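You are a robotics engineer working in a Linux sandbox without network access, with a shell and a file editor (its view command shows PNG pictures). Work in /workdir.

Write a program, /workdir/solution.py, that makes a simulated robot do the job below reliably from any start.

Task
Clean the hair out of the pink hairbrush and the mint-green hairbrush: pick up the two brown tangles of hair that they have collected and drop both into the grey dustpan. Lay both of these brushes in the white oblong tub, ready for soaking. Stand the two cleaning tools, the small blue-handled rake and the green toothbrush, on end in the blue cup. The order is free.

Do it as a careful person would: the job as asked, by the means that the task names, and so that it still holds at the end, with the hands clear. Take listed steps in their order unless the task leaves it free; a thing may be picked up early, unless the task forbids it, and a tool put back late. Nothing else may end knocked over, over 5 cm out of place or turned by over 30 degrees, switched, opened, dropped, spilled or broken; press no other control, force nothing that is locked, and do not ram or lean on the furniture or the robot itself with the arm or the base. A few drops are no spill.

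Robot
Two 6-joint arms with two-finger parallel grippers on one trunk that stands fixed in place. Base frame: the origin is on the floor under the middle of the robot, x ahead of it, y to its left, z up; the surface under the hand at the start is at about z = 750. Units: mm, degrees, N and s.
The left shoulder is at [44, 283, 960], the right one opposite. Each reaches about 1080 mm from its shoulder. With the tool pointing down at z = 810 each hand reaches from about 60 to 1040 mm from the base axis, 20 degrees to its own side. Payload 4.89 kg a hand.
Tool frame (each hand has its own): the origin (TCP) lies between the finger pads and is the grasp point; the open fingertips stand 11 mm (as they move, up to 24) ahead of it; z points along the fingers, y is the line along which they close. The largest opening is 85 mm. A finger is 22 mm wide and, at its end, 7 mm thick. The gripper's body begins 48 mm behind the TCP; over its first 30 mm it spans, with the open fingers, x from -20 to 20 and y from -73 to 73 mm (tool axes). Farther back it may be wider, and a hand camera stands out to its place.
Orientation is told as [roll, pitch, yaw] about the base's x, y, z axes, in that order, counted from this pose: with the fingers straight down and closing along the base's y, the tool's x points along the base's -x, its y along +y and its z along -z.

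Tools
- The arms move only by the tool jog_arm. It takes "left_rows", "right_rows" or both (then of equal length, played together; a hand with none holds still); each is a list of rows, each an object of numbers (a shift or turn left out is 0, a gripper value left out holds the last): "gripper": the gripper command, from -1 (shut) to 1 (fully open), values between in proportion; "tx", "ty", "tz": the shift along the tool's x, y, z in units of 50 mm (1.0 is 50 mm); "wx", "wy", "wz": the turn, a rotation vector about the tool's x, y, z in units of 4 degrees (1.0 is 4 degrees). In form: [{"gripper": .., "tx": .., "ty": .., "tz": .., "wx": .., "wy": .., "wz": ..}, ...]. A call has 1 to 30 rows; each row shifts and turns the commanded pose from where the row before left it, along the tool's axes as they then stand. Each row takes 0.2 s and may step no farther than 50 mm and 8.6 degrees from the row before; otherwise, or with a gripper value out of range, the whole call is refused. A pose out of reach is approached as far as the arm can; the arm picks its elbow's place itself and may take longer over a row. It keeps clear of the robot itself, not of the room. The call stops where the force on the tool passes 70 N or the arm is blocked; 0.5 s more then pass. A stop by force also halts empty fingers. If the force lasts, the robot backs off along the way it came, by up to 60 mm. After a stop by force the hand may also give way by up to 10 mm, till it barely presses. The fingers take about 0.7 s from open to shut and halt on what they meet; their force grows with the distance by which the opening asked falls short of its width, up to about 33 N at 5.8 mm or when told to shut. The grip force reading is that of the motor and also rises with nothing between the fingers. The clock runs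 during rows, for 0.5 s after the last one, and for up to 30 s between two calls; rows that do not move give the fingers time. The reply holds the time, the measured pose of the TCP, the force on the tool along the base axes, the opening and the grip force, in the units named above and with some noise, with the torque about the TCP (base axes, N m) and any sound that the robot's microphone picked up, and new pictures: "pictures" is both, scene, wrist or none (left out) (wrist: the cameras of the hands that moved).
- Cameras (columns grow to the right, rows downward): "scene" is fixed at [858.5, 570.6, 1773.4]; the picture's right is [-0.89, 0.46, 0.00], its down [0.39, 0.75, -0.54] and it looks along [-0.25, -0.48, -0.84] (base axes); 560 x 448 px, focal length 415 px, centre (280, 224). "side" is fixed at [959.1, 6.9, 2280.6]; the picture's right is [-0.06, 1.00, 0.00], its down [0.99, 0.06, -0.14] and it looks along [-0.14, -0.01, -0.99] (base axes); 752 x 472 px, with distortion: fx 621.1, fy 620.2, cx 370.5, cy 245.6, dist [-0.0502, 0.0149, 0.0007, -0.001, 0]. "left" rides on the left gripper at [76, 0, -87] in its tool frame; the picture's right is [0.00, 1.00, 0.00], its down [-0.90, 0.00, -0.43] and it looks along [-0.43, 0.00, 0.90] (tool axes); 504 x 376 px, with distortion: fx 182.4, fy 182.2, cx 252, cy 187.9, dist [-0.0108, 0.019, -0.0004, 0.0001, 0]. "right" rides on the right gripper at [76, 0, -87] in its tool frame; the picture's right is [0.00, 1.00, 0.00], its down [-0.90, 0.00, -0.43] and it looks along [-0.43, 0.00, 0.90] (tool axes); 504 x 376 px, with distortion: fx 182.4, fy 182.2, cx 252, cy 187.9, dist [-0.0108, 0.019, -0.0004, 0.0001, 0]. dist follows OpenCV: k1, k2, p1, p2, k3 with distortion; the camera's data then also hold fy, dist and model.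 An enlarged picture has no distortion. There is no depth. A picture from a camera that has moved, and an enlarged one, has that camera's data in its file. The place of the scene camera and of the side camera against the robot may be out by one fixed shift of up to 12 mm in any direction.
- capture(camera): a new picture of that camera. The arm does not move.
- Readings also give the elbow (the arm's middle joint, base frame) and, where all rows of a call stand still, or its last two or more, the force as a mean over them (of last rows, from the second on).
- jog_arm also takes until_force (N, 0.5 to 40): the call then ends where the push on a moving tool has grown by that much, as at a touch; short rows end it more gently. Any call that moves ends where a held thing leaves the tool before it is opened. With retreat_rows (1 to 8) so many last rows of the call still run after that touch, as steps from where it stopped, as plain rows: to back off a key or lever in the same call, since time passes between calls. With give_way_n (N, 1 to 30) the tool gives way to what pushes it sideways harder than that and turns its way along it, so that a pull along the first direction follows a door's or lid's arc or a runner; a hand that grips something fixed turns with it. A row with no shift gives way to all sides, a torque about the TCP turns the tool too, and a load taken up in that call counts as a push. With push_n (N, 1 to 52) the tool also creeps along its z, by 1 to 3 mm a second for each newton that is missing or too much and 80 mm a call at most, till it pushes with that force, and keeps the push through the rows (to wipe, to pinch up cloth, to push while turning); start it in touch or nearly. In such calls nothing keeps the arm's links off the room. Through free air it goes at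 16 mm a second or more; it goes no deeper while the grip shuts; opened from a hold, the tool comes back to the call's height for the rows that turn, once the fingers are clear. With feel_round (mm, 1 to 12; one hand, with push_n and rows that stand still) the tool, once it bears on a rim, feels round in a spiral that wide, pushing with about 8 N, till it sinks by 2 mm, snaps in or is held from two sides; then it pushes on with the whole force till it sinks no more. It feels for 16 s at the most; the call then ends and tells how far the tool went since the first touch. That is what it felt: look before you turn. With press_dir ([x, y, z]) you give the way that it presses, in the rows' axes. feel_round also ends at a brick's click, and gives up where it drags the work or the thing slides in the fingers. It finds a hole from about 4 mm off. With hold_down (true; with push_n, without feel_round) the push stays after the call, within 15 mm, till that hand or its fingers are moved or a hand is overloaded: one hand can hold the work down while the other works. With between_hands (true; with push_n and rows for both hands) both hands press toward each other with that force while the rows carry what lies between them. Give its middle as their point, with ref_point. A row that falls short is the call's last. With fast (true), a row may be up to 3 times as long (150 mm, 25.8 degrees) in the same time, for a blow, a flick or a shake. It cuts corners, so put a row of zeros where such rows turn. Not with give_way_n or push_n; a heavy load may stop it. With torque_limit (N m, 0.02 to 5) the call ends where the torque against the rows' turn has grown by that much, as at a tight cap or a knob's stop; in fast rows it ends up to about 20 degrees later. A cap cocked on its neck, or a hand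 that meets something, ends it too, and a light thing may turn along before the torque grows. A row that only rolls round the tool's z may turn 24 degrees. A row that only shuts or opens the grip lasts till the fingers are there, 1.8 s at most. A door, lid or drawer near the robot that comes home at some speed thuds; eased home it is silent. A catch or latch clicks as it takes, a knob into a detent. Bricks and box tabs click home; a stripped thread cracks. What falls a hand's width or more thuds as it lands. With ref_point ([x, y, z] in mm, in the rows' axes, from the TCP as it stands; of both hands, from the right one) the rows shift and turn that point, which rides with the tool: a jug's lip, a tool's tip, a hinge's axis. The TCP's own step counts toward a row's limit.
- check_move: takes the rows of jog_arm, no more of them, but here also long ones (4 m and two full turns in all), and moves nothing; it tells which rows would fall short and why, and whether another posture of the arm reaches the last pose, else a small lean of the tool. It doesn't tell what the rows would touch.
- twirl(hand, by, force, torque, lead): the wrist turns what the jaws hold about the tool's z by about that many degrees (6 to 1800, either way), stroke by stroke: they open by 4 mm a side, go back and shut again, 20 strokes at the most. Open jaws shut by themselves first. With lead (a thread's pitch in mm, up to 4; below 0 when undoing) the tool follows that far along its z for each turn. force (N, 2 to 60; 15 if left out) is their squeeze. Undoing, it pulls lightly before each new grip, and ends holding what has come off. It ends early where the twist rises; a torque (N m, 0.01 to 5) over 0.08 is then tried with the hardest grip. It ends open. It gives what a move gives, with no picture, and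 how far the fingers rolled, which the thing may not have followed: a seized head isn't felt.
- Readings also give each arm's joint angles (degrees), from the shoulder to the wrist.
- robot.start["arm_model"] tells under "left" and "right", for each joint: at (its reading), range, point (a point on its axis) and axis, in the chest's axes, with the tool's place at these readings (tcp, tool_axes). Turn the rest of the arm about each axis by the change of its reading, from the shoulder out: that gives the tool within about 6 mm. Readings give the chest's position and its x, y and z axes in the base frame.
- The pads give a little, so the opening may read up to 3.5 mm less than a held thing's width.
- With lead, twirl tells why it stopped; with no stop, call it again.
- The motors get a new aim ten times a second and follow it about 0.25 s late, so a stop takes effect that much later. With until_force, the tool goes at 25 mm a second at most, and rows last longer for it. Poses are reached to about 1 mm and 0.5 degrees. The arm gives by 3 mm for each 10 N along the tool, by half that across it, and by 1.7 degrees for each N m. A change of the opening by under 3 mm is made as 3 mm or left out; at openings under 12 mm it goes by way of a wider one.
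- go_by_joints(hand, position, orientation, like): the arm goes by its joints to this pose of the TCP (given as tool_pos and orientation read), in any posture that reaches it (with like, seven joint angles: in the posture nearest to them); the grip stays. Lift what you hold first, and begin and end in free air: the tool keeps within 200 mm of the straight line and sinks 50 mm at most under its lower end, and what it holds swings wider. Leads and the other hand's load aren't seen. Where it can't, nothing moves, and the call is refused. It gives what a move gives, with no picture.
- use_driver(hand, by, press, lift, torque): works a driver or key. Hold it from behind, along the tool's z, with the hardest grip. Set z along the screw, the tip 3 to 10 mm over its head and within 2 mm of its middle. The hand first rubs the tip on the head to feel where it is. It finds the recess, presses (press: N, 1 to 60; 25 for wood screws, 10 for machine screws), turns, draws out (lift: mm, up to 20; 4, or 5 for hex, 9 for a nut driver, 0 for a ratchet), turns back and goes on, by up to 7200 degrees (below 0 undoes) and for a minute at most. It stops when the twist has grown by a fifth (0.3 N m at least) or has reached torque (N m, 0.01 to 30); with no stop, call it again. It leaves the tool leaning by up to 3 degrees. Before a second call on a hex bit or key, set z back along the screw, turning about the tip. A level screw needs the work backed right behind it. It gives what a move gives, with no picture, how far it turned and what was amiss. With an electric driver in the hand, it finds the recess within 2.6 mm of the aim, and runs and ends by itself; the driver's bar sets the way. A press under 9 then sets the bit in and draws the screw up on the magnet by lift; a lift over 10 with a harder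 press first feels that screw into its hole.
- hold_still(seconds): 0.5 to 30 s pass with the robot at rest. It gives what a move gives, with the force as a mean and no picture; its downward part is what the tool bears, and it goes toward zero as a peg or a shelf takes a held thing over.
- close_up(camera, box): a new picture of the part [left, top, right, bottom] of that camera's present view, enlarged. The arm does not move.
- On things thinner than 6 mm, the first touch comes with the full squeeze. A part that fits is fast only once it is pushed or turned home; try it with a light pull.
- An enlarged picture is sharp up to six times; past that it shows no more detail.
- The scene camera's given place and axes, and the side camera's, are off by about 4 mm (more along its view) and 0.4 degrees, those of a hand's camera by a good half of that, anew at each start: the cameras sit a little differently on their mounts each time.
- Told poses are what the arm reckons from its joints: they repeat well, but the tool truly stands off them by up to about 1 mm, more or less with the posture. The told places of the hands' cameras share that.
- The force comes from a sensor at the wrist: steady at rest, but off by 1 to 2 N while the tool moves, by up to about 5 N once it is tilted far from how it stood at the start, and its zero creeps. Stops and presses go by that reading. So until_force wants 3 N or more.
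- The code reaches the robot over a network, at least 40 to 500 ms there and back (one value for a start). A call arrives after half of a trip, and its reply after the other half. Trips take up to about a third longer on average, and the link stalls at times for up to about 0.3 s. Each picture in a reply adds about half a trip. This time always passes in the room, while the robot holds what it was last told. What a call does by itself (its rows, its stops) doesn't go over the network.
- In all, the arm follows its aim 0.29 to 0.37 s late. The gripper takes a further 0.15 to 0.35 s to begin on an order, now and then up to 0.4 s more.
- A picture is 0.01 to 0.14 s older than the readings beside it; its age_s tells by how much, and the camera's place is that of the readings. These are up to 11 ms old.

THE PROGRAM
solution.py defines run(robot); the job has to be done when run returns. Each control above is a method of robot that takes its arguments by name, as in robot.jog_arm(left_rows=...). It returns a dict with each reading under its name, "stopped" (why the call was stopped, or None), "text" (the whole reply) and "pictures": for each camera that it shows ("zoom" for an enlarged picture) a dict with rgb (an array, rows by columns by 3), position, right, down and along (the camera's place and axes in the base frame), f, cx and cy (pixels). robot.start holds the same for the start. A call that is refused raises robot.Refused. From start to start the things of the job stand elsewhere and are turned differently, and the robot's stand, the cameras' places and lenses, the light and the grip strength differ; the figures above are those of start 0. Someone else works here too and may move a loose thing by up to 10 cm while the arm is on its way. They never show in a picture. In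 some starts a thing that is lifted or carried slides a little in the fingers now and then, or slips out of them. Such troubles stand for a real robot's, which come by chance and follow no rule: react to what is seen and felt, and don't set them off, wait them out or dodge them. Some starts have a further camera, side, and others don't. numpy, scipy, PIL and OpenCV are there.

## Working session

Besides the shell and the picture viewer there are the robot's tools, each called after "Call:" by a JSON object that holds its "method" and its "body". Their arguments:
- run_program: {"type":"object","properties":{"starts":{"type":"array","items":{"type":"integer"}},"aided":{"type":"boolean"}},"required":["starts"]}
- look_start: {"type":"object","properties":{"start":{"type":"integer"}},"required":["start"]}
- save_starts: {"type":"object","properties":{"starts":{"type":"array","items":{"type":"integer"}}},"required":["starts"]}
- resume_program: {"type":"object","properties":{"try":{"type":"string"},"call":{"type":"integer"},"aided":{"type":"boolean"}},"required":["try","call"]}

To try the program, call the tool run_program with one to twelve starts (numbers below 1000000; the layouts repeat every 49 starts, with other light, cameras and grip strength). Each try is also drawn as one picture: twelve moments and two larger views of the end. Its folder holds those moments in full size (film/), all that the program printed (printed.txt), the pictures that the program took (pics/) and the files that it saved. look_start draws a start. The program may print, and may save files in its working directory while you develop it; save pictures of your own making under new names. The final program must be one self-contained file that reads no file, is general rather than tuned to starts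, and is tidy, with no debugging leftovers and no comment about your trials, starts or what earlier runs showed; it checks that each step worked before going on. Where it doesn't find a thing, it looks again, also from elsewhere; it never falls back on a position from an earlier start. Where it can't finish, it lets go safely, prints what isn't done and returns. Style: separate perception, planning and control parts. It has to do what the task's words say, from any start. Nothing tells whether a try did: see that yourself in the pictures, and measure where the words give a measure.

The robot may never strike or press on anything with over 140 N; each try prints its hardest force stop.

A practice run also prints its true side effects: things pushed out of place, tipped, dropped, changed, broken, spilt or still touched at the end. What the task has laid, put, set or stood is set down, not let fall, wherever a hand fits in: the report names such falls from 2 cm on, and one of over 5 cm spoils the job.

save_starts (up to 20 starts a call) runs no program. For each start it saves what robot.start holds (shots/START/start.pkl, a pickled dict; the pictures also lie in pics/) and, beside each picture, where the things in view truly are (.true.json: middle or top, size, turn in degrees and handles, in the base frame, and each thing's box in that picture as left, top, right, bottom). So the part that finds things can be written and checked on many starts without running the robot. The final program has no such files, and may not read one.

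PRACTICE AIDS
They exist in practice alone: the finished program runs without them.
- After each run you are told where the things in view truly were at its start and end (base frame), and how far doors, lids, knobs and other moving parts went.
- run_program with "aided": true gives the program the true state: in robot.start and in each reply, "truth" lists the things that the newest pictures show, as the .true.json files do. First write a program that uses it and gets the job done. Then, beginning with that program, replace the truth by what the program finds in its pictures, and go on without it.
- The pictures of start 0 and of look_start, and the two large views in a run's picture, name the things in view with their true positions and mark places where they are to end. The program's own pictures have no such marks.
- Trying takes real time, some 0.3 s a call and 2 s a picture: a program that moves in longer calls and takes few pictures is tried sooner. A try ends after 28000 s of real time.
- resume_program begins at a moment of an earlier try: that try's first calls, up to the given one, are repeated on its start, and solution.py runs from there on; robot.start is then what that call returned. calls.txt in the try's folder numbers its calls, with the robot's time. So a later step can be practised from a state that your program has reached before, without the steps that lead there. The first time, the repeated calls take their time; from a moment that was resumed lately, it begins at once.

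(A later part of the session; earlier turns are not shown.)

```bash
cd /workdir; sed -n 1,330p src/c_planning.py
```

```text
# =============================================================================
# Planning
# =============================================================================

Posture = namedtuple("Posture", "tool elbow wrist knuckle sideways strain")


class Arm:
    """Closed-form kinematics, elbow up. A state is the TCP's x, y, z and the wrist's pitch, roll and spin."""

    def __init__(self, model, chest):
        points, sideways = np.array(model["point"]), np.array(model["axis"][1])
        self.base = points[0] + chest
        self.upper = np.linalg.norm(np.cross(points[3] - points[1], sideways))
        self.fore = np.linalg.norm(np.cross(points[4] - points[3], sideways))
        self.link, self.hand = np.abs(np.array(model["axis"][5:]) @ (model["tcp"] - points[5]))
        self.offset = (points[5] - points[0]) @ sideways
        self.ranges = np.array(model["range"]) + (4, -4)

    def bearing(self, points, offset=0.0):
        x, y = np.moveaxis(points[..., :2] - self.base[:2], -1, 0)
        return np.degrees(np.arctan2(y, x) - np.arcsin(np.clip(offset / np.hypot(x, y), -1, 1)))

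    def state_of(self, tools):
        heading = self.bearing(tools[..., :3, 3] - self.hand * tools[..., :3, 2], self.offset)
        wrist = turn("z", -heading) @ tools @ DOWN
        angles = [np.arctan2(wrist[..., 0, 2], wrist[..., 2, 2]), np.arcsin(-wrist[..., 1, 2].clip(-1, 1)),
                  np.arctan2(wrist[..., 1, 0], wrist[..., 1, 1])]
        return np.concatenate([tools[..., :3, 3], np.degrees(np.stack(angles, axis=-1))], axis=-1)

    def posture(self, states, least_bend=12.0):
        """The tool's pose and the arm's joints for each state; the strain is infinite out of reach."""
        point, (pitch, roll, spin) = states[..., :3], np.moveaxis(states[..., 3:], -1, 0)
        heading = turn("z", self.bearing(point, self.offset + self.hand * np.sin(np.radians(roll))))
        link = heading @ turn("y", pitch)
        tool = moved(link @ turn("x", roll) @ turn("z", spin) @ DOWN, point)
        knuckle = point - self.hand * tool[..., :3, 2]
        ahead, sideways = heading[..., :3, 0], heading[..., :3, 1] * self.offset
        wrist = knuckle - self.link * link[..., :3, 0] - sideways
        out, rise = np.sum((wrist - self.base) * ahead, axis=-1), wrist[..., 2] - self.base[2]
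        cosine = (out ** 2 + rise ** 2 - self.upper ** 2 - self.fore ** 2) / (2 * self.upper * self.fore)
        bend = np.arccos(cosine.clip(-1, 1))
        lean = np.arctan2(out, rise) - np.arctan2(self.fore * np.sin(bend), self.upper + self.fore * np.cos(bend))
        elbow = self.base + self.upper * (np.sin(lean)[..., None] * ahead + np.cos(lean)[..., None] * UP)
        lean, bend = np.degrees(lean), np.degrees(bend)
        allowed = (bend > least_bend) & (bend < 150) & (np.abs(roll) < 72) & (out > 120)
        for joint, angle in ((1, lean), (4, lean + bend - pitch), (6, spin)):
            allowed &= (angle > self.ranges[joint, 0]) & (angle < self.ranges[joint, 1])
        strain = 12 * ramp(bend, 40, 12) + np.abs(spin) / 25 + np.abs(roll) / 15
        return Posture(tool, elbow, wrist, knuckle, sideways, np.where(allowed, strain, np.inf))

    def strain(self, tools):
        """The strain of each tool pose; infinite where the arm can't take it."""
        posture = self.posture(self.state_of(tools))
        return np.where(twist(posture.tool, tools) < 1, posture.strain, np.inf)

    def link_spheres(self, posture):
        """Centres and radii of spheres that fill the arm from the shoulder to the last joint."""
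        _, elbow, wrist, knuckle, sideways, _ = posture
        links = ((self.base + sideways, elbow + sideways, 8, 58), (elbow, wrist, 10, 44),
                 (wrist - 0.1 * sideways, wrist + sideways, 5, 42), (wrist + sideways, knuckle, 4, 48))
        centres = np.concatenate([np.linspace(a, b, count, axis=-2) for a, b, count, _ in links], axis=-2)
        return centres, np.concatenate([np.full(count, radius) for _, _, count, radius in links])

    def boxes(self, tool):
        """Boxes that hold the arm and its hand at this tool pose."""
        centres, radii = self.link_spheres(self.posture(self.state_of(tool)))
        links = [(shift(centre), np.full(3, radius)) for centre, radius in zip(centres[::2], radii[::2])]
        return links + boxes_at(tool @ shift(0, 0, -270), HAND_BOXES)


# The gripper's base, the wrist, the camera and the connector, as spheres in the tool frame.
HAND_BODY = np.array([(0, 0, z, 42) for z in range(-112, -270, -30)] + [(50, 0, -100, 12), (-52, 0, -140, 30)]
                     + [(x, y, z, 14) for x in (74, 92) for y in (-9, 9) for z in (-92, -110)], float)
# The same parts, the jaws and the fingers, as boxes from 270 mm behind the TCP on.
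HAND_BOXES = [(-42, 42, -42, 42, 200), (-82, 106, -28, 28, 192), (-20, 20, -70, 70, 245), (-11, 11, -35, 35, 294)]

FOOTPRINTS = {TUB: [(-135, 135, -76, 76, TUB_HEIGHT)], DUSTPAN: [(-43, 172, -123, 123, 55)]}
# The wall, and the left end of the counter, where other things are kept.
ROOM_BOXES = [(COUNTER_BACK, COUNTER_BACK + 400, -2000, 2000, 2000),
              (-60, COUNTER_BACK, COUNTER_LEFT + 20, 2000, 40), (0, COUNTER_BACK, COUNTER_LEFT + 170, 2000, 220)]
ROBOT_BOXES = [(-150, 170, -560, 560, 60), (-80, 60, -50, 50, 1200)]
PARKED = {"left": moved(DOWN, (400, 640, 1170)), "right": moved(DOWN, (400, -640, 1170))}
PARKED_BOXES = {"left": [(-50, 480, 480, 850, 750), (-50, 245, 230, 480, 750)],
                "right": [(-50, 480, -850, -480, 750), (-50, 245, -480, -230, 750)]}
SURVEY_POSES = {hand: [moved(turn("y", pitch) @ DOWN, (x, y, 1223)) for x, pitch in ((470, 1), (760, -14))]
                for hand, y in (("left", 300), ("right", -230))}
TANGLE_OPENING = 54.0
GRASP_SLACK = 22.0
FLOORS = {TUB: TUB_FLOOR, DUSTPAN: PAN_FLOOR}
# Berths for a brush in the tub, as (offset from its middle, roll that leans the hand off the wall, lift).
# The makeshift ones are close beside the other brush or on it.
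SIDE_BERTHS = lattice((33, 37, 27), (10, 15, 20, 26), [0])
MAKESHIFT_BERTHS = lattice((-10, 0, 14, 27), (0, 4, 10, 20), (12, 20, 28, 38))
MAKESHIFT_COST = 60.0
CUP_RETREAT = shift(0, 0, -100)
CUP_BERTH = "the room that a tool in the cup may lean into"


def boxes_at(pose, boxes):
    """Boxes as pairs of the frame at their middle and their half sizes."""
    return [(pose @ shift((x0 + x1) / 2, (y0 + y1) / 2, top / 2), np.array([x1 - x0, y1 - y0, top]) / 2)
            for x0, x1, y0, y1, top in boxes]


def skin(name):
    """Points spread over a rod's underside and top."""
    return np.vstack([lattice(np.linspace(x0, x1, int((x1 - x0) / 10) + 2), (y0, 0, y1), (2, top))
                      for x0, x1, y0, y1, top in BOXES[name]])


def distance_to(boxes, centres, radii=0.0, enough=40.0):
    """For each row of spheres, its least distance to the boxes, up to `enough`."""
    radii = np.broadcast_to(radii, centres.shape[:-1])
    least = np.full(radii.shape, enough)
    for pose, half in boxes:
        extent = np.abs(pose[:3, :3]) @ half + enough
        near = np.abs(centres[..., 0] - pose[0, 3]) - radii < extent[0]
        near &= np.abs(centres[..., 1] - pose[1, 3]) - radii < extent[1]
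        if near.any():
            beyond = np.abs((centres[near] - pose[:3, 3]) @ pose[:3, :3]) - half
            distance = np.linalg.norm(np.maximum(beyond, 0), axis=1) + np.minimum(beyond.max(axis=1), 0)
            least[near] = np.minimum(least[near], distance - radii[near])
    return least.min(axis=-1)


def tips_at(orientations, points, opening):
    """Tool poses whose shut fingers reach down to the points, and no corner of the open ones lower."""
    lean_x, lean_y = orientations[..., 2, 0], orientations[..., 2, 1]
    corner = -np.sign(lean_x) * 11 * ramp(np.abs(lean_x), 0.1, 0.7)
    tools = moved(orientations, points - fingertip(10) * orientations[..., :3, 2]
                  - corner[..., None] * orientations[..., :3, 0] * (1, 1, 0))
    return moved(tools, (11 * np.abs(lean_x) + (opening / 2 + 7) * np.abs(lean_y))[..., None] * UP)


def approach(tools, rise, back):
    """For each tool pose the way to it: a pose to look from, one close above it, and itself."""
    jaw = tools[..., :3, 1]
    above = moved(tools, rise * unit(UP - jaw * jaw[..., 2:]))
    return np.stack([moved(above, back * unit(UP - 2 * tools[..., :3, 2])), above, tools], axis=-3)


def rod_grasps(name, for_cup):
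    """For each grip of a rod: the opening, tool poses in its frame with the fingertips down beside it, and costs."""
    rod = ROD[name]
    if for_cup:
        pitch, roll, spin = lattice((-28, -35, -45), [0], [180]).T
    else:
        pitch, roll, spin = lattice(range(-60, 61, 10), (0, -5, 5, -10, 10) if name in BRUSHES else [0], (0, 180)).T
    orientations = turn("x", roll) @ turn("y", pitch) @ turn("z", spin) @ DOWN
    handle_unseen = (spin == 180) == (name in BRUSHES)
    costs = 0.5 * np.abs(pitch) + 3 * np.abs(roll) + 8 * handle_unseen
    for rank, (x, width) in enumerate([rod.standing_grip] if for_cup else rod.grips):
        tips = np.array([x, 0, 0.3 if name in BRUSHES else -0.7])
        yield width + GRASP_SLACK, tips_at(orientations, tips, width + GRASP_SLACK), costs + 15 * rank


Way = namedtuple("Way", "hand look above touch end opening cost")
Goal = namedtuple("Goal", "vessel poses costs rise back")
Load = namedtuple("Load", "name pose way")


class Planner:
    """Chooses hands, grasps, releases and paths that are in reach and keep clear of the scene."""

    def __init__(self, start, scene):
        self.arms = {hand: Arm(start["arm_model"][hand], start["chest position"]) for hand in HANDS}
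        self.scene = scene
        self.failed_poses = {hand: [] for hand in HANDS}

    # ---- collisions

    def obstacles(self, hand, without=(), beside=()):
        """The boxes that a hand has to keep out of; `beside` are poses of the other hand, which else is parked."""
        scene, other = self.scene, other_hand(hand)
        boxes = boxes_at(flat(0, 0), ROBOT_BOXES + PARKED_BOXES[other])
        for tool in beside:
            boxes += self.arms[other].boxes(tool)
        if scene.counter is not None:
            boxes += boxes_at(scene.counter, ROOM_BOXES)
        for name, pose in scene.poses.items():
            if name not in without:
                boxes += boxes_at(pose, BOXES[name])
        if CUP in scene.poses:
            for angle in range(45, 360, 45):
                boxes += boxes_at(scene.poses[CUP] @ turn("z", angle), BOXES[CUP])
            for name, pose in scene.standing.items():
                length = 2 * ROD[name].half_length
                if CUP_BERTH not in without:
                    boxes += boxes_at(scene.poses[CUP], [(*(0.45 * length * np.array([-1, 1, -1, 1])), length)])
                elif pose is not None:
                    boxes += boxes_at(pose, [(-length / 2, length / 2 - CUP_HEIGHT, -15, 15, 12)])
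        if TANGLE not in without:
            for (x, y, z), _ in scene.tangles:
                boxes += boxes_at(flat(x, y), [(-16, 16, -16, 16, 1.5 * (z - TABLE))])
        return boxes

    def clearance(self, hand, posture, opening, boxes, load=None):
        """The room to spare round the arm, the hand and its load (points in the tool frame)."""
        fingers = gripper_spheres(opening)
        centres, radii = self.arms[hand].link_spheres(posture)
        centres = np.concatenate([centres, carry(posture.tool, HAND_BODY[:, :3])], axis=-2)
        radii = np.concatenate([radii + 10, HAND_BODY[:, 3] + 8])
        room = np.minimum(distance_to(boxes, centres, radii), np.min(centres[..., 2] - radii, axis=-1) - TABLE - 12)
        room = np.minimum(room, distance_to(boxes, carry(posture.tool, fingers[:, :3]), fingers[:, 3] + 3))
        return room if load is None else np.minimum(room, distance_to(boxes, carry(posture.tool, load)))

    def _strain(self, hand, ways):
        arm = self.arms[hand]
        unbroken = np.ptp(arm.state_of(ways)[..., 5], axis=-1) < 90
        tried = sum(np.any((gap(ways, pose) < 25) & (twist(ways, pose) < 15), axis=-1)
                    for pose in self.failed_poses[hand])
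        return np.where(unbroken, arm.strain(ways).max(axis=-1) + 25 * tried, np.inf)

    def _crowding(self, hand, ways, opening, boxes, load=None):
        """A cost for how near each way comes to the boxes, the fingers' shutting at its end included."""
        arm = self.arms[hand]
        states = arm.state_of(ways)
        between = np.linspace(states[:, :-1], states[:, 1:], 3, endpoint=False)
        states = np.concatenate([*between, states[:, -1:]], axis=1)
        room = self.clearance(hand, arm.posture(states), opening, boxes, load).min(axis=-1)
        fingers = np.vstack([gripper_spheres(width) for width in np.arange(opening, -1, -14)])
        room = np.minimum(room, distance_to(boxes, carry(ways[:, -1], fingers[:, :3]), fingers[:, 3] + 3))
        return np.where(room > 0, 12 * ramp(room, 8, 0), np.inf)

    def _best(self, hands, ways, costs, opening, without, load=None, beside=()):
        """The cheapest of the ways that one of the hands can go, or None."""
        best = None
        for hand in hands:
            totals = costs + self._strain(hand, ways)
            order = np.argsort(totals)[:np.isfinite(totals).sum()]
            boxes = self.obstacles(hand, without, beside)
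            for first in range(0, len(order), 24):
                batch = order[first:first + 24]
                if best and totals[batch[0]] >= best.cost - 4:
                    break
                checked = totals[batch] + self._crowding(hand, ways[batch], opening, boxes, load)
                if checked.min() < (best.cost if best else np.inf):
                    best = Way(hand, *ways[batch[np.argmin(checked)], [0, 1, 2, -1]], opening, checked.min())
        return best

    # ---- free moves

    def path(self, hand, start, end, opening, load, other_tool):
        """Tool poses from one free pose to another: the lowest roomy path, else the least tight one; or None."""
        arm, boxes = self.arms[hand], self.obstacles(hand, beside=[other_tool])
        ends = arm.state_of(np.array([start, end]))
        ends[:, 5] = ends[:, 5].clip(*(arm.ranges[6] * 0.999))
        spare = self.clearance(hand, arm.posture(ends), opening, boxes, load) - 2
        detours = lattice(range(0, 361, 30), (0, 40, 120, 240))
        best, best_slack = None, -np.inf
        for lift, swerve in sorted(detours.tolist(), key=lambda detour: detour[0] + 1.5 * detour[1]):
            states = self._detour(arm.base, ends, lift, swerve)
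            posture = arm.posture(states, least_bend=5.0)
            if not np.all(np.isfinite(posture.strain) | (gap(posture.tool, start) < 60)):
                continue
            room = self.clearance(hand, posture, opening, boxes, load)
            wanted = np.minimum(spare[0] + 0.1 * gap(posture.tool, start), spare[1] + 0.1 * gap(posture.tool, end))
            slack = np.min(room - np.minimum(wanted, 22))
            if slack > best_slack + 1 and np.all(room > np.minimum(wanted, 0)):
                best, best_slack = posture.tool, slack
            if best_slack > 0:
                break
        return best

    @staticmethod
    def _detour(shoulder, ends, lift, swerve):
        """States between two ends: raised, and drawn in where they are far out, else bowed out round the shoulder."""
        is_far = np.linalg.norm(ends[:, :3] - shoulder, axis=1, keepdims=True) > 650
        first, last = vias = ends.copy()
        vias[:, :2] += swerve * is_far * unit(shoulder[:2] - ends[:, :2])
        vias[:, 2] = np.maximum(vias[:, 2], ends[:, 2].min() + lift)
        middle = vias.mean(axis=0)
        middle[:2] += swerve * ~is_far.any() * unit(middle[:2] - shoulder[:2])
        legs = []
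        for a, b in itertools.pairwise([ends[0], first, middle, last, ends[1]]):
            count = int(np.ceil(max(np.linalg.norm(b[:3] - a[:3]) / 15, np.linalg.norm(b[3:] - a[3:]) / 4)))
            legs.append(np.linspace(a, b, count, endpoint=False))
        return np.vstack(legs + [ends[1:]])

    def viewpoints(self, point, distance):
        """Ways of one hand, each a single pose, from which its camera sees a point from above and from two sides."""
        options = []
        for hand in HANDS:
            tilt, extra = lattice(range(0, 51, 10), (0, 70, 140)).T
            tools = turn("z", self.arms[hand].bearing(point)) @ turn("y", -tilt) @ DOWN
            tools = moved(tools, point - (distance + extra)[:, None] * tools[:, :3, 2])
            costs = 0.5 * tilt + 0.1 * extra
            options.append([self._best([hand], approach(tools @ shift(*offset, 0), 0, 0), costs, OPEN, ())
                            for offset in ((-70, 0), (-20, 80), (-20, -80))])
        ways = min(options, key=lambda option: sum(way.cost if way else 100 for way in option))
        return [way for way in ways if way]

    # ---- tangles

    def pinch(self, tangle, retry=0, hands=HANDS, last=None, beside=()):
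        """The way to pinch a tangle right above what it rests on; each retry aims a little differently."""
        if tangle.support in BRUSHES:
            tools, costs = self._pinches_on_brush(tangle, retry)
            without = (TANGLE, tangle.support)
        else:
            tools, costs = self._pinches_on_level(tangle, retry)
            without = (TANGLE,)
        hands = [hand for hand in hands if self.drop(hand)]
        costs = costs + unlike(tools, last)
        return self._best(hands, approach(tools, 40, 55), costs, TANGLE_OPENING, without, beside=beside)

    def _pinches_on_brush(self, tangle, retry):
        """The hair's middle between the pads and the fingertips off the bristles, best shutting across the brush."""
        spin, pitch, roll = lattice(range(0, 360, 15), range(-20, 21, 5), (0, -6, 6, -12, 12)).T
        heading = turn("z", yaw_of(self.scene.poses[tangle.support]) + spin)
        orientations = heading @ turn("y", pitch) @ turn("x", roll) @ DOWN
        depth = (0.7, 0.35, 1.0)[retry % 3] * (tangle.point[2] - TABLE - BRISTLE_HEIGHT + 3)
        depth = np.maximum(depth - 0.12 * np.abs(pitch) - 0.1 * np.abs(roll), 3.2)
        points = tangle.point + depth[:, None] * orientations[:, :3, 2] + (2.0, -2.0)[retry % 2] * heading[:, :3, 0]
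        costs = (0.7 * np.abs(pitch) + 1.5 * np.abs(roll) + 5 * (1 - np.cos(np.radians(spin)))
                 + 12 * np.abs(np.sin(np.radians(spin))))
        return moved(orientations, points - fingertip(10) * orientations[:, :3, 2]), costs

    @staticmethod
    def _pinches_on_level(tangle, retry):
        spin, pitch, aside = lattice(range(0, 360, 15), range(-50, 51, 10), (0, -6, 6)).T
        point = np.r_[tangle.point[:2], TABLE + FLOORS.get(tangle.support, 0) + 0.5]
        points = point + (aside - 0.1 * pitch)[:, None] * turn("z", spin)[:, :3, 0]
        variety = 20 * (retry > 0) * np.sin(np.radians(spin - 60 * retry)) ** 2
        return (tips_at(turn("z", spin) @ turn("y", pitch) @ DOWN, points, TANGLE_OPENING),
                0.7 * np.abs(pitch) + 3 * np.abs(aside) + variety)

    def hold(self, brush, last=None):
```

```bash
cd /workdir; sed -n 330,600p src/c_planning.py
```

```text
    def hold(self, brush, last=None):
        """The way to hold a brush down by its handle so that the other hand can pinch its tangle, or None."""
        tangle, options = self.scene.hair_on(brush), []
        for hand in hands_for(last):
            pinch = self.pinch(tangle, hands=[other_hand(hand)])
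            if pinch is None:
                continue
            tools, costs = self._presses(brush, hand, lattice((-80, -60, -40, -15), [13]))
            apart = np.linalg.norm((spot(tools, 0, 0, -150) - tangle.point)[:, :2], axis=1)
            costs = costs + pinch.cost + 40 * ramp(apart, 220, 140) + unlike(tools, last)
            way = self._best([hand], approach(tools, 20, 85), costs, 0, (brush,), beside=[pinch.look, pinch.touch])
            if way and self.pinch(tangle, hands=[pinch.hand], beside=[way.look, way.touch]):
                options.append(way)
        return cheapest(options)

    def sidestep(self, way):
        """A single pose beside a way's first, with room under the hand for a brush's head."""
        asides = np.array([50, -50, 30, -30])
        tools = way.look @ flat(0, asides, z=0)
        head = lattice(range(-30, 31, 15), range(-30, 31, 15), (30, 55))
        return self._best([way.hand], approach(tools, 0, 0), 50 - np.abs(asides), 0, (TANGLE,), head)

    def drop(self, hand, last=None):
        """The way to let a tangle go just above a free part of the dustpan's floor."""
        points = carry(self.scene.poses[DUSTPAN], lattice([45], (-45, 0, 45), [PAN_FLOOR + 20]))
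        taken = sum(100 * ramp(np.linalg.norm(points - tangle.point, axis=1), 90, 20) for tangle in self.scene.tangles)
        which, spin, pitch = lattice(range(3), range(0, 360, 15), (0, -15, 15)).T
        which = which.astype(int)
        tools = tips_at(turn("z", spin) @ turn("y", pitch) @ DOWN, points[which], TANGLE_OPENING)
        costs = (taken + np.array([0, 20, 0]))[which] + 0.5 * np.abs(pitch) + unlike(tools, last)
        return self._best([hand], approach(tools, 70, 70), costs, TANGLE_OPENING, (TANGLE,))

    # ---- brushes and tools

    def goal(self, name):
        return self._tub_goal(name) if name in BRUSHES else self._cup_goal(name)

    def _tub_goal(self, name):
        """Free poses along the tub's sides, and makeshift ones too if no hand easily gets to one of those."""
        opening, grasps, costs = next(rod_grasps(name, False))
        goal = self._berths_goal(name, SIDE_BERTHS)
        if self._transfer(name, np.eye(4), bare_ways(HANDS, [grasps[np.argmin(costs)]], opening), goal):
            return goal
        return self._berths_goal(name, np.vstack([SIDE_BERTHS, MAKESHIFT_BERTHS]))

    def _berths_goal(self, name, berths):
        tub, axis = self.scene.poses[TUB], ROD[name].height
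        side, which, yaw = lattice((-1, 1), range(len(berths)), (0, 180)).T
        offset, roll, lift = berths[which.astype(int)].T
        poses = (tub @ flat(0, side * offset, z=TUB_FLOOR + axis + 2 + 0.4 * roll + lift)
                 @ turn("x", side * roll) @ turn("z", yaw) @ shift(0, 0, -axis))
        costs = 0.3 * roll + np.where(lift > 0, MAKESHIFT_COST + 2 * lift, 0.8 * np.abs(offset - 33))
        free = distance_to(self.obstacles(HANDS[0], (name, TUB, TANGLE)), carry(poses, skin(name))) > 2
        return Goal(TUB, poses[free], costs[free], 95, 50)

    def _cup_goal(self, name):
        """Poses in the cup that lean away from the hand, lest the tool fall into it, and along a tool already there."""
        heading, lean, lift = lattice(range(0, 360, 10), (14, 9, 4), (4, 9)).T
        toward_hand = turn("z", heading)[:, :3, 0]
        feet, costs = 7 * toward_hand, 2 * (14 - lean) + lift
        for other in self.scene.standing.values():
            if other is not None:
                free_side = unit(other[:3, 0] * (1, 1, 0))
                feet, costs = 16 * free_side + 8 * UP, costs + 30 * (1 - toward_hand @ free_side)
        poses = turn("z", heading) @ turn("y", 90 - lean) @ shift(-ROD[name].half_length, 0, -ROD[name].height)
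        poses = moved(poses, spot(self.scene.poses[CUP], 0, 0, CUP_FLOOR) + feet + lift[:, None] * UP)
        return Goal(CUP, poses, costs, 125 if self.scene.standing else 115, 80)

    @staticmethod
    def table_goal(pose):
        return Goal(None, moved(pose, 2 * UP)[None], np.zeros(1), 40, 55)

    def release(self, load, goal, last=None):
        """The way to bring a held rod to one of the goal's poses."""
        name, held, grasp = load
        tools = goal.poses @ inverse(held)
        ways = approach(tools, goal.rise, goal.back)
        costs = goal.costs + unlike(tools, last)
        without = (name, TANGLE, CUP_BERTH) if goal.vessel == CUP else (name, TANGLE)
        if goal.vessel == CUP:
            costs = costs + self.arms[grasp.hand].strain(tools @ CUP_RETREAT)
        if goal.vessel:
            ways, costs = self._looking_past_load(ways, costs, goal.vessel)
        costs = costs + 20 * ~self.scene.on_counter(ways[:, 0, :3, 3], 50)
        if last:
            costs = costs + 30 * ramp(gap(ways[:, 0], last.look), 20, 40)
        opening = grasp.opening - GRASP_SLACK + (11 if name in BRUSHES else 26)
        return self._best([grasp.hand], ways, costs, opening, without, carry(held, skin(name)))

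    def lenient_release(self, load, goal, last=None):
        """As a release, but a rod that has swung in the fingers may be laid down with one end first."""
        for pitch in [0] if goal.vessel == CUP else (0, -6, 6, -12, 12):
            way = self.release(load, goal._replace(poses=moved(goal.poses @ turn("y", pitch), abs(pitch) * UP)), last)
            if way:
                return way
        return None

    @staticmethod
    def _looking_past_load(ways, costs, vessel):
        """The ways, each with several first poses from which the vessel is seen beside the load."""
        above = ways[:, 1]
        if vessel == CUP:
            looks = [(above @ shift(0, aside, -40) @ turn("y", 12), 0) for aside in (50, -50)]
        else:
            uphill = above[:, :3, 1] * np.sign(above[:, 2:3, 1])
            looks = [(moved(ways[:, 0], aside * uphill), cost) for aside, cost in ((100, 0), (50, 15), (0, 30))]
        return (np.concatenate([np.concatenate([look[:, None], ways[:, 1:]], axis=1) for look, _ in looks]),
                np.concatenate([costs + cost for _, cost in looks]))

    def _grasps(self, name, pose, hand, for_cup, last=None):
        """All the ways to grasp a rod at this pose with this hand, cheapest first."""
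        boxes, found = self.obstacles(hand, (name, TANGLE, CUP_BERTH)), []
        for opening, grasps, costs in rod_grasps(name, for_cup):
            ways = approach(pose @ grasps, 25, 80)
            costs = costs + self._strain(hand, ways) + unlike(ways[:, 2], last)
            usable = np.isfinite(costs)
            if usable.any():
                costs[usable] += self._crowding(hand, ways[usable], opening, boxes)
            found += [Way(hand, *way, way[-1], opening, cost) for way, cost in zip(ways, costs) if np.isfinite(cost)]
        return sorted(found, key=lambda way: way.cost)

    def _in_easy_reach(self, hand, goal, held):
        """The goal without the poses to which a hand can't bring a rod, held like this, with reach to spare."""
        arm = self.arms[hand]
        above = approach(goal.poses @ inverse(held), goal.rise, goal.back)[:, 1]
        strain = arm.strain(moved(above, 12 * unit(above[:, :3, 3] - arm.base)))
        return goal._replace(poses=goal.poses[np.isfinite(strain)], costs=goal.costs[np.isfinite(strain)])

    def _transfer(self, name, pose, grasps, goal):
        """The best of the first few grasps from which the rod can be brought to the goal, or None."""
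        options = []
        for grasp in grasps:
            load = Load(name, inverse(grasp.touch) @ pose, grasp)
            near = self._in_easy_reach(grasp.hand, goal, load.pose)
            if len(near.poses):
                release = self.release(load, near)
                options.append(release and grasp._replace(cost=grasp.cost + release.cost))
                if len(options) == 8 or release and release.cost < MAKESHIFT_COST:
                    break
        return cheapest(options)

    def grasp(self, name, goal, last=None, pose=None):
        """The way to grasp a rod so that the same hand can bring it to the goal, or None."""
        pose = self.scene.poses[name] if pose is None else pose
        return cheapest(self._transfer(name, pose, self._grasps(name, pose, hand, goal.vessel == CUP, last), goal)
                        for hand in hands_for(last))

    def is_attainable(self, name, goal):
        """Whether some grasp would bring a rod to the goal, wherever it lay."""
        opening, grasps, costs = next(rod_grasps(name, goal.vessel == CUP))
        return any(self._transfer(name, np.eye(4), bare_ways([hand], grasps[np.argsort(costs)], opening), goal)
                   for hand in HANDS)

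    def free_places(self, name):
        """Level poses for a rod on the open counter, with a cost for the nearness of other things."""
        poses = flat(*lattice(range(300, 951, 40), range(-280, 321, 40), range(0, 360, 30)).T)
        points = carry(poses, lattice(np.linspace(-1, 1, 9) * ROD[name].half_length, [0], [10]))
        boxes = [box for other, pose in self.scene.poses.items() if other != name
                 for box in boxes_at(pose, BOXES[other] + FOOTPRINTS.get(other, []))]
        boxes += [box for (x, y, _), _ in self.scene.tangles for box in boxes_at(flat(x, y), [(-20, 20, -20, 20, 20)])]
        room = distance_to(boxes, points, enough=110.0)
        seam = np.abs((spot(poses, -25, 0, 0) - self.scene.counter[:3, 3]) @ self.scene.counter[:3, 0])
        usable = self.scene.on_counter(points, 60).all(axis=1) & (room > 45) & (seam > 50)
        return poses[usable], 20 * ramp(room[usable], 110, 45)

    def relay(self, name, goal):
        """A place to lay a rod that can't go to its goal in one grasp, and from which it can; or None."""
        pose = self.scene.poses[name]
        grasps = {hand: self._grasps(name, pose, hand, False) for hand in HANDS}
        places, costs = self.free_places(name)
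        costs = costs + gap(places, pose) / 60 + twist(places, pose) / 30
        first, last = np.full((2, len(places)), np.inf)
        _, regrasps, regrasp_costs = next(rod_grasps(name, goal.vessel == CUP))
        for hand in HANDS:
            for grasp in grasps[hand][:2]:
                ways = approach(places @ inverse(pose) @ grasp.touch, 40, 55)
                first = np.minimum(first, grasp.cost + self._strain(hand, ways))
            onward = regrasp_costs + [self._onward_cost(hand, goal, regrasp) for regrasp in regrasps]
            for index in np.argsort(onward)[:3]:
                ways = approach(places @ regrasps[index], 25, 80)
                last = np.minimum(last, onward[index] + self._strain(hand, ways))
        costs = costs + first + last
        for index in np.argsort(costs)[:min(120, np.isfinite(costs).sum())]:
            stop = self.table_goal(places[index])
            if (any(self._transfer(name, pose, grasps[hand][:2], stop) for hand in HANDS)
                    and self.grasp(name, goal, pose=places[index])):
                return stop
        return None

    def _onward_cost(self, hand, goal, grasp):
        """The least cost, collisions aside, of reaching the goal with the tool at this pose in the rod's frame."""
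        near = self._in_easy_reach(hand, goal, inverse(grasp))
        ways = approach(near.poses @ grasp, goal.rise, goal.back)
        return np.min(near.costs + self._strain(hand, ways[:, 1:]), initial=np.inf)

    def drag(self, name, last=None):
        """The way to press shut fingertips on a rod and to draw it nearer and into the open, or None."""
        options = []
        for hand in hands_for(last):
            tools, costs = self._presses(name, hand, ROD[name].tops)
            for pull, pull_cost in self._pulls(name, hand)[:8]:
                ways = np.concatenate([approach(tools, 20, 85), moved(tools, pull)[:, None]], axis=1)
                options.append(self._best([hand], ways, costs + pull_cost + unlike(tools, last), 0, (name, CUP_BERTH)))
                if options[-1]:
                    break
        return cheapest(options)

    def _presses(self, name, hand, tops):
        """Tool poses, with costs, whose shut fingertips rest on one of these points of a rod."""
        pose = self.scene.poses[name]
        which, swerve, tilt, spin = lattice(range(len(tops)), (0, -35, 35, -70, 70), range(0, 56, 5),
                                            (0, -90, 90, -160, 160)).T
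        heading = turn("z", self.arms[hand].bearing(pose[:3, 3]) + swerve)
        orientations = heading @ turn("y", -tilt) @ turn("z", spin) @ DOWN
        lowest = -np.clip(orientations[:, 2, :2] / 0.25, -1, 1) * (11, 7)
        tips = np.einsum("nij,nj->ni", orientations[:, :3, :3], np.c_[lowest, np.full(len(lowest), fingertip(0))])
        costs = 3 * which + 0.4 * tilt + 15 * ramp(tilt, 30, 55)
        return moved(orientations, carry(pose, np.insert(tops, 1, 0, axis=1))[which.astype(int)] - tips), costs

    def _pulls(self, name, hand):
        """Level pulls along which a rod meets nothing, cheapest first."""
        pose, boxes = self.scene.poses[name], self.obstacles(hand, (name, TANGLE, CUP_BERTH))
        heading, length = lattice(range(0, 360, 15), (130, 100, 70, 45)).T
        pulls = turn("z", heading)[:, :3, 0] * length[:, None]
        is_propped = pose[2, 3] > TABLE + 8
        points = carry(pose, skin(name)) + 12 * is_propped * UP
        stages = [points + share * pulls[:, None] for share in np.linspace(0.125, 1, 8)]
        room = np.array([distance_to(boxes, stage, enough=70.0) for stage in stages])
        usable = (room.min(axis=0) > 3) & self.scene.on_counter(stages[-1], 15).all(axis=1)
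        remoteness = np.maximum(np.linalg.norm(pose[:2, 3] + pulls[:, :2], axis=1) - 650, 0)
        costs = 15 * ramp(room[-1], 70, 5) + 10 * ramp(room.min(axis=0), 20, 3) + 0.2 * remoteness + 0.02 * length
        return [(pulls[i], costs[i]) for i in np.argsort(costs) if usable[i]]


def spread_out(points):
    """Places on the table under these points, leaving out unknown ones and those close to an earlier one."""
    places = []
    for point in points:
        if point is not None and all(np.linalg.norm(point[:2] - place[:2]) > 80 for place in places):
            places.append(np.r_[point[:2], TABLE])
    return places


def bare_ways(hands, tools, opening):
    """Ways that are no more than one tool pose."""
    return [Way(hand, tool, tool, tool, tool, opening, 0.0) for hand in hands for tool in tools]


def other_hand(hand):
    return HANDS[hand == "left"]


def cheapest(ways):
    return min((way for way in ways if way), key=lambda way: way.cost, default=None)


def hands_for(last):
    """A second plan keeps to the hand of the first."""
    return [last.hand] if last else HANDS


def unlike(tools, last):
    """A cost that makes a second plan keep to the tool's orientation of the first."""
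    return np.minimum(twist(tools, last.touch), 40) if last else 0.0
```

```bash
cd /workdir; sed -n 1,280p src/d_control.py
```

```text
# =============================================================================
# Control
# =============================================================================

class Setback(Exception):
    """A step didn't work; the scene has to be looked at again."""


class NoWay(Setback):
    """A step can't be begun as things stand."""


class Hands:
    """The robot's calls, in terms of poses."""

    def __init__(self, robot):
        self.robot = robot
        self.reading = robot.start
        self.camera_errors = {hand: camera_error(robot.start["pictures"][hand], self.tool(hand)) for hand in HANDS}

    def tool(self, hand):
        pose = shift(self.reading[hand + "_tool_pos"])
        pose[:3, :3] = Rotation.from_euler("xyz", self.reading[hand + "_orientation"], degrees=True).as_matrix()
        return pose @ DOWN

    def opening(self, hand):
        return self.reading[hand + "_gripper_width"]

    def weight(self, hand):
        return -self.reading[hand + "_wrist_force"][2]

    def _jog(self, hand, rows, **options):
        for first in range(0, len(rows), 30):
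            self.reading = self.robot.jog_arm(**{hand + "_rows": rows[first:first + 30]}, **options)
            if self.reading["stopped"]:
                break
        return self.reading["stopped"]

    def follow(self, hand, poses, step=46.0, opening=None, **options):
        """Move through the poses in even rows of at most `step` mm; return why it stopped, if it did."""
        poses = np.concatenate([self.tool(hand)[None], poses])
        effort = np.maximum(gap(poses[1:], poses[:-1]) / step, twist(poses[1:], poses[:-1]) / 8.0)
        effort = np.r_[0, np.cumsum(effort + 1e-6)]
        marks = np.linspace(0, effort[-1], int(np.ceil(effort[-1])) + 1)
        points = np.column_stack([np.interp(marks, effort, column) for column in poses[:, :3, 3].T])
        turns = Slerp(effort, Rotation.from_matrix(poses[:, :3, :3]))(marks)
        shifts = turns[:-1].inv().apply(np.diff(points, axis=0)) / 50
        spins = (turns[:-1].inv() * turns[1:]).as_rotvec(degrees=True) / 4
        rows = [dict(zip(("tx", "ty", "tz", "wx", "wy", "wz"), row)) for row in np.hstack([shifts, spins]).tolist()]
        if opening is not None:
            rows[0]["gripper"] = self._command(opening)
        return self._jog(hand, rows, **options)

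    def press_along(self, hand, pull):
        """Press lightly straight down while moving by `pull`, and keep on pressing."""
        tool = self.tool(hand)
        press = {"push_n": 6, "press_dir": (-tool[2, :3]).tolist(), "hold_down": True}
        self._jog(hand, [{"tz": 0}] * 3, **press)
        if np.any(pull):
            self.follow(hand, [moved(self.tool(hand), pull)], step=8, **press)

    def set_opening(self, hand, opening):
        self._jog(hand, [{"gripper": self._command(opening)}])
        return self.opening(hand)

    @staticmethod
    def _command(opening):
        return float(np.clip(opening / 42.5 - 1, -1, 1))

    def look(self, hand, box=None):
        """The view of a hand's camera: all of it, or a part enlarged."""
        if box is None:
            picture = self.robot.capture(camera=hand)["pictures"][hand]
        else:
            picture = self.robot.close_up(camera=hand, box=[int(side) for side in box])["pictures"]["zoom"]
        tool = self.tool(hand)
        position = picture["position"] - tool[:3, :3] @ self.camera_errors[hand]
        return View({**picture, "position": position}, tool, self.opening(hand))

    def look_past_fingers(self, hand):
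        rows, columns = self.robot.start["pictures"][hand]["rgb"].shape[:2]
        return self.look(hand, (0.22 * columns, 0, 0.78 * columns, 0.56 * rows))

    def look_closely(self, hand, view, point, radius):
        """An enlargement of the part of the hand's present view round a point."""
        size = np.array(view.rays.shape[1::-1])
        half = np.clip(radius * view.focal[0] / ((point - view.position) @ view.axes[2]) / size[1], 0.085, 0.4) * size
        middle = np.clip(view.project(point), half, size - half)
        return self.look(hand, (*(middle - half), *(middle + half)))


class Job:
    """The steps of the job, each with its checks."""

    ROUNDS = 16
    TRIES = 7

    def __init__(self, robot):
        self.hands = Hands(robot)
        self.scene = Scene()
        self.planner = Planner(robot.start, self.scene)
        self.troubles = (Setback, robot.Refused)
        self.failures = Counter()
        self.put_off = Counter()
        self.in_doubt = set()
        self.last_seen = {}
        self.load = None
        self.way_in = None
        self.holding = None

    def run(self):
        """Work through what a survey shows to be undone, until one shows nothing; return what is left."""
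        self.attempt("survey", self.survey)
        for _ in range(self.ROUNDS):
            if self.next_step() is None:
                break
            for _ in (TANGLE,) + RODS:
                name = self.next_step()
                step = self.clear_hair if name == TANGLE else functools.partial(self.put_away, name)
                if name is None or not self.attempt(name, step):
                    break
                self.put_off.clear()
            self.attempt("survey", self.survey)
        for hand in HANDS:
            self.attempt("parking", functools.partial(self.park, hand))
        return self.undone()

    def next_step(self):
        """The first thing undone that can be worked on; a brush waits till it is clean."""
        steps = [name for name in self.undone() if self.failures[name] < self.TRIES and not self.scene.hair_on(name)]
        return min(steps, key=lambda name: self.put_off[name], default=None)

    def undone(self):
        scene = self.scene
        hair = [TANGLE] if scene.loose_tangles() or len(scene.tangles) < TANGLES else []
        return hair + [name for name in RODS if not scene.is_home(name) or name in self.in_doubt]

    def attempt(self, name, step):
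        """Try a step; tell whether it worked."""
        try:
            step()
        except self.troubles as trouble:
            print(f"{name}: {trouble}")
            self.failures[name] += 1
            self.put_off[name] += isinstance(trouble, NoWay) and name in self.in_doubt
            self.in_doubt.add(name)
            self.let_go_safely()
            return False
        self.in_doubt.discard(name)
        return True

    def failure_at(self, hand, pose, reason):
        """A setback that lies with the pose that was chosen, so that another is preferred next time."""
        self.planner.failed_poses[hand].append(pose)
        return Setback(reason)

    def let_go_safely(self):
        """After a setback: back out, and put what is still held back where it was, or else straight down."""
        for remedy in (self.withdraw, self.put_back, self.lower_and_open, self.stop_holding):
            try:
                remedy()
            except self.troubles as trouble:
                print(f"letting go: {trouble}")
        self.load = self.way_in = self.holding = None

    def put_back(self):
        if self.load:
            way = self.load.way
            self.travel(way.hand, way.look)
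            self.hover(way)
            self.feel(way.hand, way.touch)
            self.let_go(way)
            self.withdraw()

    def lower_and_open(self):
        if self.load:
            tool = self.hands.tool(self.load.way.hand)
            self.way_in = way = self.load.way._replace(look=tool, above=tool)
            self.feel(way.hand, moved(tool, (TABLE - tool[2, 3]) * UP))
            self.let_go(way)
            self.withdraw()

    # ---- moving

    def move(self, hand, poses, **options):
        """Move through the poses; a stop that wasn't asked for, or the loss of the load, is a setback."""
        stopped = self.hands.follow(hand, poses, **options)
        self.check_grip(stopped)
        if stopped and "until_force" not in options:
            raise Setback(stopped)

    def check_grip(self, stopped=None):
        if self.load:
            name, hand = self.load.name, self.load.way.hand
            self.last_seen[name] = self.hands.tool(hand)[:3, 3]
            if "left the tool" in (stopped or "") if name == TANGLE else self.hands.opening(hand) < 2.5:
                self.load = None
                raise Setback("it is not in the fingers")

    def travel(self, hand, pose, opening=None):
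        """Go through free air, with whatever the hand holds."""
        load = carry(self.load.pose, skin(self.load.name)) if self.holds_rod(hand) else None
        width = max(self.hands.opening(hand), opening or 0)
        tool = self.hands.tool(hand)
        path = self.planner.path(hand, tool, pose, width, load, self.hands.tool(other_hand(hand)))
        if path is None:
            if tool[2, 3] < TABLE + 350:
                self.feel(hand, moved(tool, 50 * UP))
            raise self.failure_at(hand, pose, "no free path")
        self.move(hand, path, opening=opening)

    def park(self, hand):
        if gap(self.hands.tool(hand), PARKED[hand]) > 20:
            self.travel(hand, PARKED[hand], OPEN)

    def hover(self, way):
        self.way_in = way
        self.move(way.hand, [way.look, way.above], step=20, opening=None if self.load else way.opening)

    def feel(self, hand, pose, slack=np.inf):
        """Move slowly to a pose, stopping at a touch; it is a setback to stay short by more than the slack."""
        self.move(hand, [pose], step=4.8, until_force=4.0)
        if gap(self.hands.tool(hand), pose) > slack:
            raise self.failure_at(hand, pose, "the hand was stopped short")

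    def press_on(self, name, plan):
        """Press the shut fingertips on a rod and go to the way's end; return the way, or None if there is none."""
        way = self.home_in(functools.partial(plan, name), lambda _, view: self.refind(name, view),
                           lambda view: self.scene.is_unmoved(view, name))
        if way:
            self.feel(way.hand, moved(way.touch, -UP), 12)
            pull = way.end[:3, 3] - way.touch[:3, 3]
            self.way_in = way._replace(above=moved(way.above, pull), look=moved(way.look, pull))
            self.hands.press_along(way.hand, pull)
        return way

    def let_go(self, way):
        self.load = None
        self.hands.set_opening(way.hand, way.opening)

    def withdraw(self):
        """Go back out along the way by which a hand has come down."""
        way = self.way_in
        if way:
            below = self.hands.tool(way.hand)[2, 3] < way.above[2, 3]
            self.move(way.hand, [way.above, way.look] if below else [way.look], step=15)
            self.way_in = None

    def home_in(self, plan, update, mark):
        """Look and plan until the plan holds still, and come to hover; return the way, or None if there is none.

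        `plan(last way)` makes a way, `update(hand, view)` renews the beliefs that it rests on, and
        `mark(view)` tells whether they still hold when the hand has come close.
        """
        way, before = plan(None), None
        for _ in range(6):
            if way is None:
                return None
            hand = way.hand
            update(hand, self.look_from(way))
            tool, way = self.hands.tool(hand), plan(way)
            if way and gap(way.look, tool) < 25 and twist(way.look, tool) < 25:
                self.hover(way)
                load = self.load
                if mark(self.look(hand)) and load is self.load or before and gap(before.touch, way.touch) < 4:
                    return way
                before = way
                self.withdraw()
        raise self.failure_at(hand, self.hands.tool(hand), "the plan keeps changing")

    # ---- looking

    def look(self, hand):
        """The view of a hand's camera, less the rod that the hand holds; a slide of that rod is noted."""
        view = self.hands.look(hand)
        if not self.holds_rod(hand):
            return view
        tool = self.hands.tool(hand)
        pose = slid_pose(view, self.load.name, tool, self.load.pose)
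```

```bash
cd /workdir; sed -n 280,560p src/d_control.py
```

```text
        pose = slid_pose(view, self.load.name, tool, self.load.pose)
        if pose is not None:
            self.load = self.load._replace(pose=pose)
        return view.without(self.load.name, tool @ self.load.pose)

    def look_from(self, way):
        if not self.holding:
            self.park(other_hand(way.hand))
        self.travel(way.hand, way.look, None if self.load else OPEN)
        return self.look(way.hand)

    def look_round(self, point, distance, radius):
        """Enlarged views of a place from several sides."""
        return [self.hands.look_closely(way.hand, self.look_from(way), point, radius)
                for way in self.planner.viewpoints(point, distance)]

    def survey(self):
        """Find everything from high up, then look from close by for what is missing or in doubt."""
        views = []
        aside = (0, 60, -60)[sum(self.failures.values()) % 3]
        for hand in sorted(HANDS, key=lambda each: self.hands.tool(each)[2, 3]):
            for pose in sorted(SURVEY_POSES[hand], key=lambda each: gap(each, self.hands.tool(hand))):
                self.travel(hand, moved(pose, (0, aside, 0)), OPEN)
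                views.append(self.hands.look_past_fingers(hand))
        scene = self.scene
        self.last_seen.update({name: pose[:3, 3] for name, pose in scene.poses.items()})
        scene.survey(views)
        for name in VESSELS + RODS:
            if name in self.in_doubt or name not in scene.poses and name not in scene.standing:
                self.search(name, views)
        if TANGLE in self.in_doubt or len(scene.tangles) < TANGLES:
            self.search_tangles()

    def search(self, name, overview):
        """Look for a thing where the overview best suggests it, where it last was, and in the cup."""
        hint = self.scene.poses.pop(name, None)
        if hint is None:
            hint = best_of(locate([view], name) for view in overview).pose
        for place in spread_out([hint[:3, 3], self.last_seen.get(name)]):
            views = self.look_round(place, 260, 230)
            if views and self.scene.find_anyhow(views, name, place):
                return
        if name in TOOLS and CUP in self.scene.poses:
            self.look_into_cup()

    def search_tangles(self):
        scene = self.scene
        seen = spread_out([tangle.point for tangle in scene.loose_tangles()])
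        likely = [spot(scene.poses[name], 50, 0, 0) for name in BRUSHES + (DUSTPAN, TUB) if name in scene.poses]
        for index, place in enumerate(spread_out(seen + [self.last_seen.get(TANGLE)] + likely)):
            if index < len(seen) or len(scene.tangles) < TANGLES:
                scene.find_tangles(self.look_round(place, 200, 170), near=place)

    def look_into_cup(self):
        views = self.look_round(spot(self.scene.poses[CUP], 0, 0, CUP_HEIGHT), 210, 130)
        if not views:
            raise Setback("no way to look into the cup")
        self.refind(CUP, *views)
        self.scene.find_standing(views)

    def refind(self, name, *views):
        if not self.scene.find(views, name, near=self.scene.poses[name]):
            raise Setback(f"the {name} is no longer where it was")

    def need(self, *names):
        for name in names:
            if name not in self.scene.poses:
                raise NoWay(f"the {name} was not found")

    # ---- hair

    def clear_hair(self):
        self.need(DUSTPAN)
        for _ in range(10):
            loose = self.scene.loose_tangles()
            if loose and not any(self.work_on(tangle) for tangle in loose):
                raise NoWay("there is no way to pinch it")
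        if TANGLE in self.undone():
            raise NoWay("not both are seen in the dustpan")

    def work_on(self, tangle):
        """Bring a tangle to the dustpan, or its brush within reach of both hands; tell whether there was a way."""
        brush = tangle.support
        if brush in BRUSHES:
            self.holding, self.way_in = self.press_on(brush, self.planner.hold), None
            tangle = self.scene.hair_on(brush) or tangle
            awkward = np.linalg.norm(tangle.point[:2]) > 820 or not self.planner.pinch(tangle)
            if not self.holding and awkward and self.draw_nearer(brush):
                return True
        taken = self.pinch(tangle)
        self.stop_holding()
        if taken:
            self.drop_in_dustpan()
        return taken

    def stop_holding(self):
        way, self.holding = self.holding, None
        if way:
            self.move(way.hand, [way.above, way.look], step=15)

    def pinch(self, tangle):
        """Take a tangle in the fingers; tell whether there was a way to it."""
        holding = self.holding
        hands, beside = ([other_hand(holding.hand)], [holding.look, holding.touch]) if holding else (HANDS, [])

        def plan(last):
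            return self.planner.pinch(tangle, self.failures[TANGLE], [last.hand] if last else hands, last, beside)

        def update(_, view):
            nonlocal tangle
            if tangle.support in BRUSHES and not holding:
                self.refind(tangle.support, view)
                tangle = self.scene.hair_on(tangle.support) or tangle
            expected, tangle = tangle, self.scene.follow_tangle(view, tangle)
            if tangle is None or expected.support in BRUSHES and np.linalg.norm(tangle.point - expected.point) > 15:
                raise Setback("it is no longer where it was")

        way = self.home_in(plan, update, lambda view: hair_at(view, tangle.point, 8))
        if way is None:
            return False
        self.feel(way.hand, way.touch, 8)
        if self.hands.set_opening(way.hand, 0) > 6:
            self.let_go(way)
            raise Setback("the fingers met more than hair")
        self.load = Load(TANGLE, None, way)
        self.scene.tangles = [each for each in self.scene.tangles if each is not tangle]
        self.withdraw()
        view = self.look(way.hand)
        in_fingers = self.hands.opening(way.hand) > 0.15 or hair_at(view, spot(way.look, 0, 0, fingertip(0)), 12)
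        if hair_at(view, tangle.point, 45) and not in_fingers:
            self.hover(way)
            self.let_go(way)
            raise Setback("it stayed behind")
        if tangle.support in BRUSHES and not holding and not self.still_lies(tangle.support, way, view):
            raise Setback("the brush came up with the hair")
        return True

    def still_lies(self, brush, way, view):
        """Whether a brush has stayed on the table: it is where it was, or it doesn't follow a step aside."""
        if self.scene.is_unmoved(view, brush):
            return True
        aside = self.planner.sidestep(way)
        if aside is None or not self.scene.find([view], brush, self.scene.poses[brush]):
            return False
        self.move(way.hand, [aside.look], step=15)
        return self.scene.is_unmoved(self.look(way.hand), brush)

    def drop_in_dustpan(self):
        hand = self.load.way.hand
        way = self.home_in(functools.partial(self.planner.drop, hand), lambda _, view: self.refind(DUSTPAN, view),
                           lambda view: self.scene.is_unmoved(view, DUSTPAN))
        if way is None:
            raise Setback("no way to the dustpan")
        self.feel(hand, way.touch)
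        self.let_go(way)
        self.withdraw()
        before = len(self.scene.tangles)
        self.scene.find_tangles([self.look(hand)], near=way.touch[:3, 3], radius=60)
        if len(self.scene.tangles) <= before:
            raise Setback("it is not seen in the dustpan")

    # ---- brushes and tools

    def holds_rod(self, hand):
        return self.load is not None and self.load.way.hand == hand and self.load.name != TANGLE

    def put_away(self, name):
        self.need(TUB if name in BRUSHES else CUP)
        for _ in range(7):
            goal = self.planner.goal(name)
            # A brush that came into the tub by a mishap is laid there anew, if the hand can get at it.
            if self.scene.is_home(name) and not (name in self.in_doubt and name in BRUSHES
                                                 and self.planner.grasp(name, goal)):
                return
            self.need(name)
            if not self.planner.grasp(name, goal):
                if not self.planner.is_attainable(name, goal):
                    raise NoWay(f"there is no way to put it in the {goal.vessel}")
                goal = self.planner.relay(name, goal)
            if goal is None:
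                if not self.draw_nearer(name):
                    raise NoWay("there is no way to take it")
            elif self.pick_up(name, goal):
                self.put_down(goal)
                self.in_doubt.discard(name)
        raise Setback("it doesn't get to its place")

    def draw_nearer(self, name):
        """Slide a rod toward the robot under the shut fingertips; tell whether there was a way to."""
        way = self.press_on(name, self.planner.drag)
        if way is None:
            return False
        before = self.scene.poses[name]
        self.scene.place(name, moved(before, way.end[:3, 3] - way.touch[:3, 3]))
        self.withdraw()
        self.hands.set_opening(way.hand, OPEN)
        view = self.look(way.hand)
        self.refind(name, view)
        if gap(self.scene.poses[name], before) < 15:
            raise self.failure_at(way.hand, way.touch, f"the {name} didn't come along")
        if self.scene.hair_on(name):
            self.scene.follow_tangle(view, self.scene.hair_on(name))
        return True

    def pick_up(self, name, goal):
        """Take a rod so that it can be brought to the goal; tell whether there was a way to it."""
        def update(hand, view):
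            self.refind(name, view)
            if name == RAKE:
                self.refind(name, self.hands.look_closely(hand, view, spot(self.scene.poses[name], -21, 0, 6), 95))

        way = self.home_in(functools.partial(self.planner.grasp, name, goal), update,
                           lambda view: self.scene.is_unmoved(view, name))
        if way is None:
            return False
        bare = self.hands.weight(way.hand)
        self.feel(way.hand, way.touch, 6)
        self.hands.set_opening(way.hand, 0)
        self.load = Load(name, inverse(self.hands.tool(way.hand)) @ self.scene.poses.pop(name), way)
        self.withdraw()
        if self.hands.weight(way.hand) > bare + 3:
            raise self.failure_at(way.hand, way.touch, "something else came up with it")
        return True

    def put_down(self, goal):
        name, vessel = self.load.name, goal.vessel

        def update(_, view):
            nonlocal goal
            if vessel:
                self.refind(vessel, view)
                goal = self.planner.goal(name)

        way = self.home_in(lambda last: self.planner.lenient_release(self.load, goal, last), update,
                           lambda view: not vessel or self.scene.is_unmoved(view, vessel))
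        if way is None:
            raise Setback("no way to put it down")
        self.feel(way.hand, way.touch, 14)
        if vessel == CUP:
            self.leave_in_cup(name, way)
            return
        laid = self.hands.tool(way.hand) @ self.load.pose
        self.let_go(way)
        self.scene.poses[name] = flat(*laid[:2, 3], yaw_of(laid))
        self.withdraw()
        self.hands.set_opening(way.hand, OPEN)
        self.refind(name, self.look(way.hand))

    def leave_in_cup(self, name, way):
        """Let a tool go in the cup, back out from beside it, and see that it stands there."""
        if not self.scene.is_seen(self.look(way.hand), CUP, self.scene.poses[CUP], 0.5):
            raise Setback("the cup has moved")
        self.let_go(way._replace(opening=OPEN))
        self.scene.standing[name] = None
        back = self.hands.tool(way.hand) @ CUP_RETREAT
        self.way_in = way._replace(above=back, look=back)
        self.withdraw()
        self.look_into_cup()
        if name not in self.scene.standing:
            raise Setback("it is not seen in the cup")


def run(robot):
    undone = Job(robot).run()
    print("Not done: " + ", ".join(undone) if undone else "The job is done.")
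```

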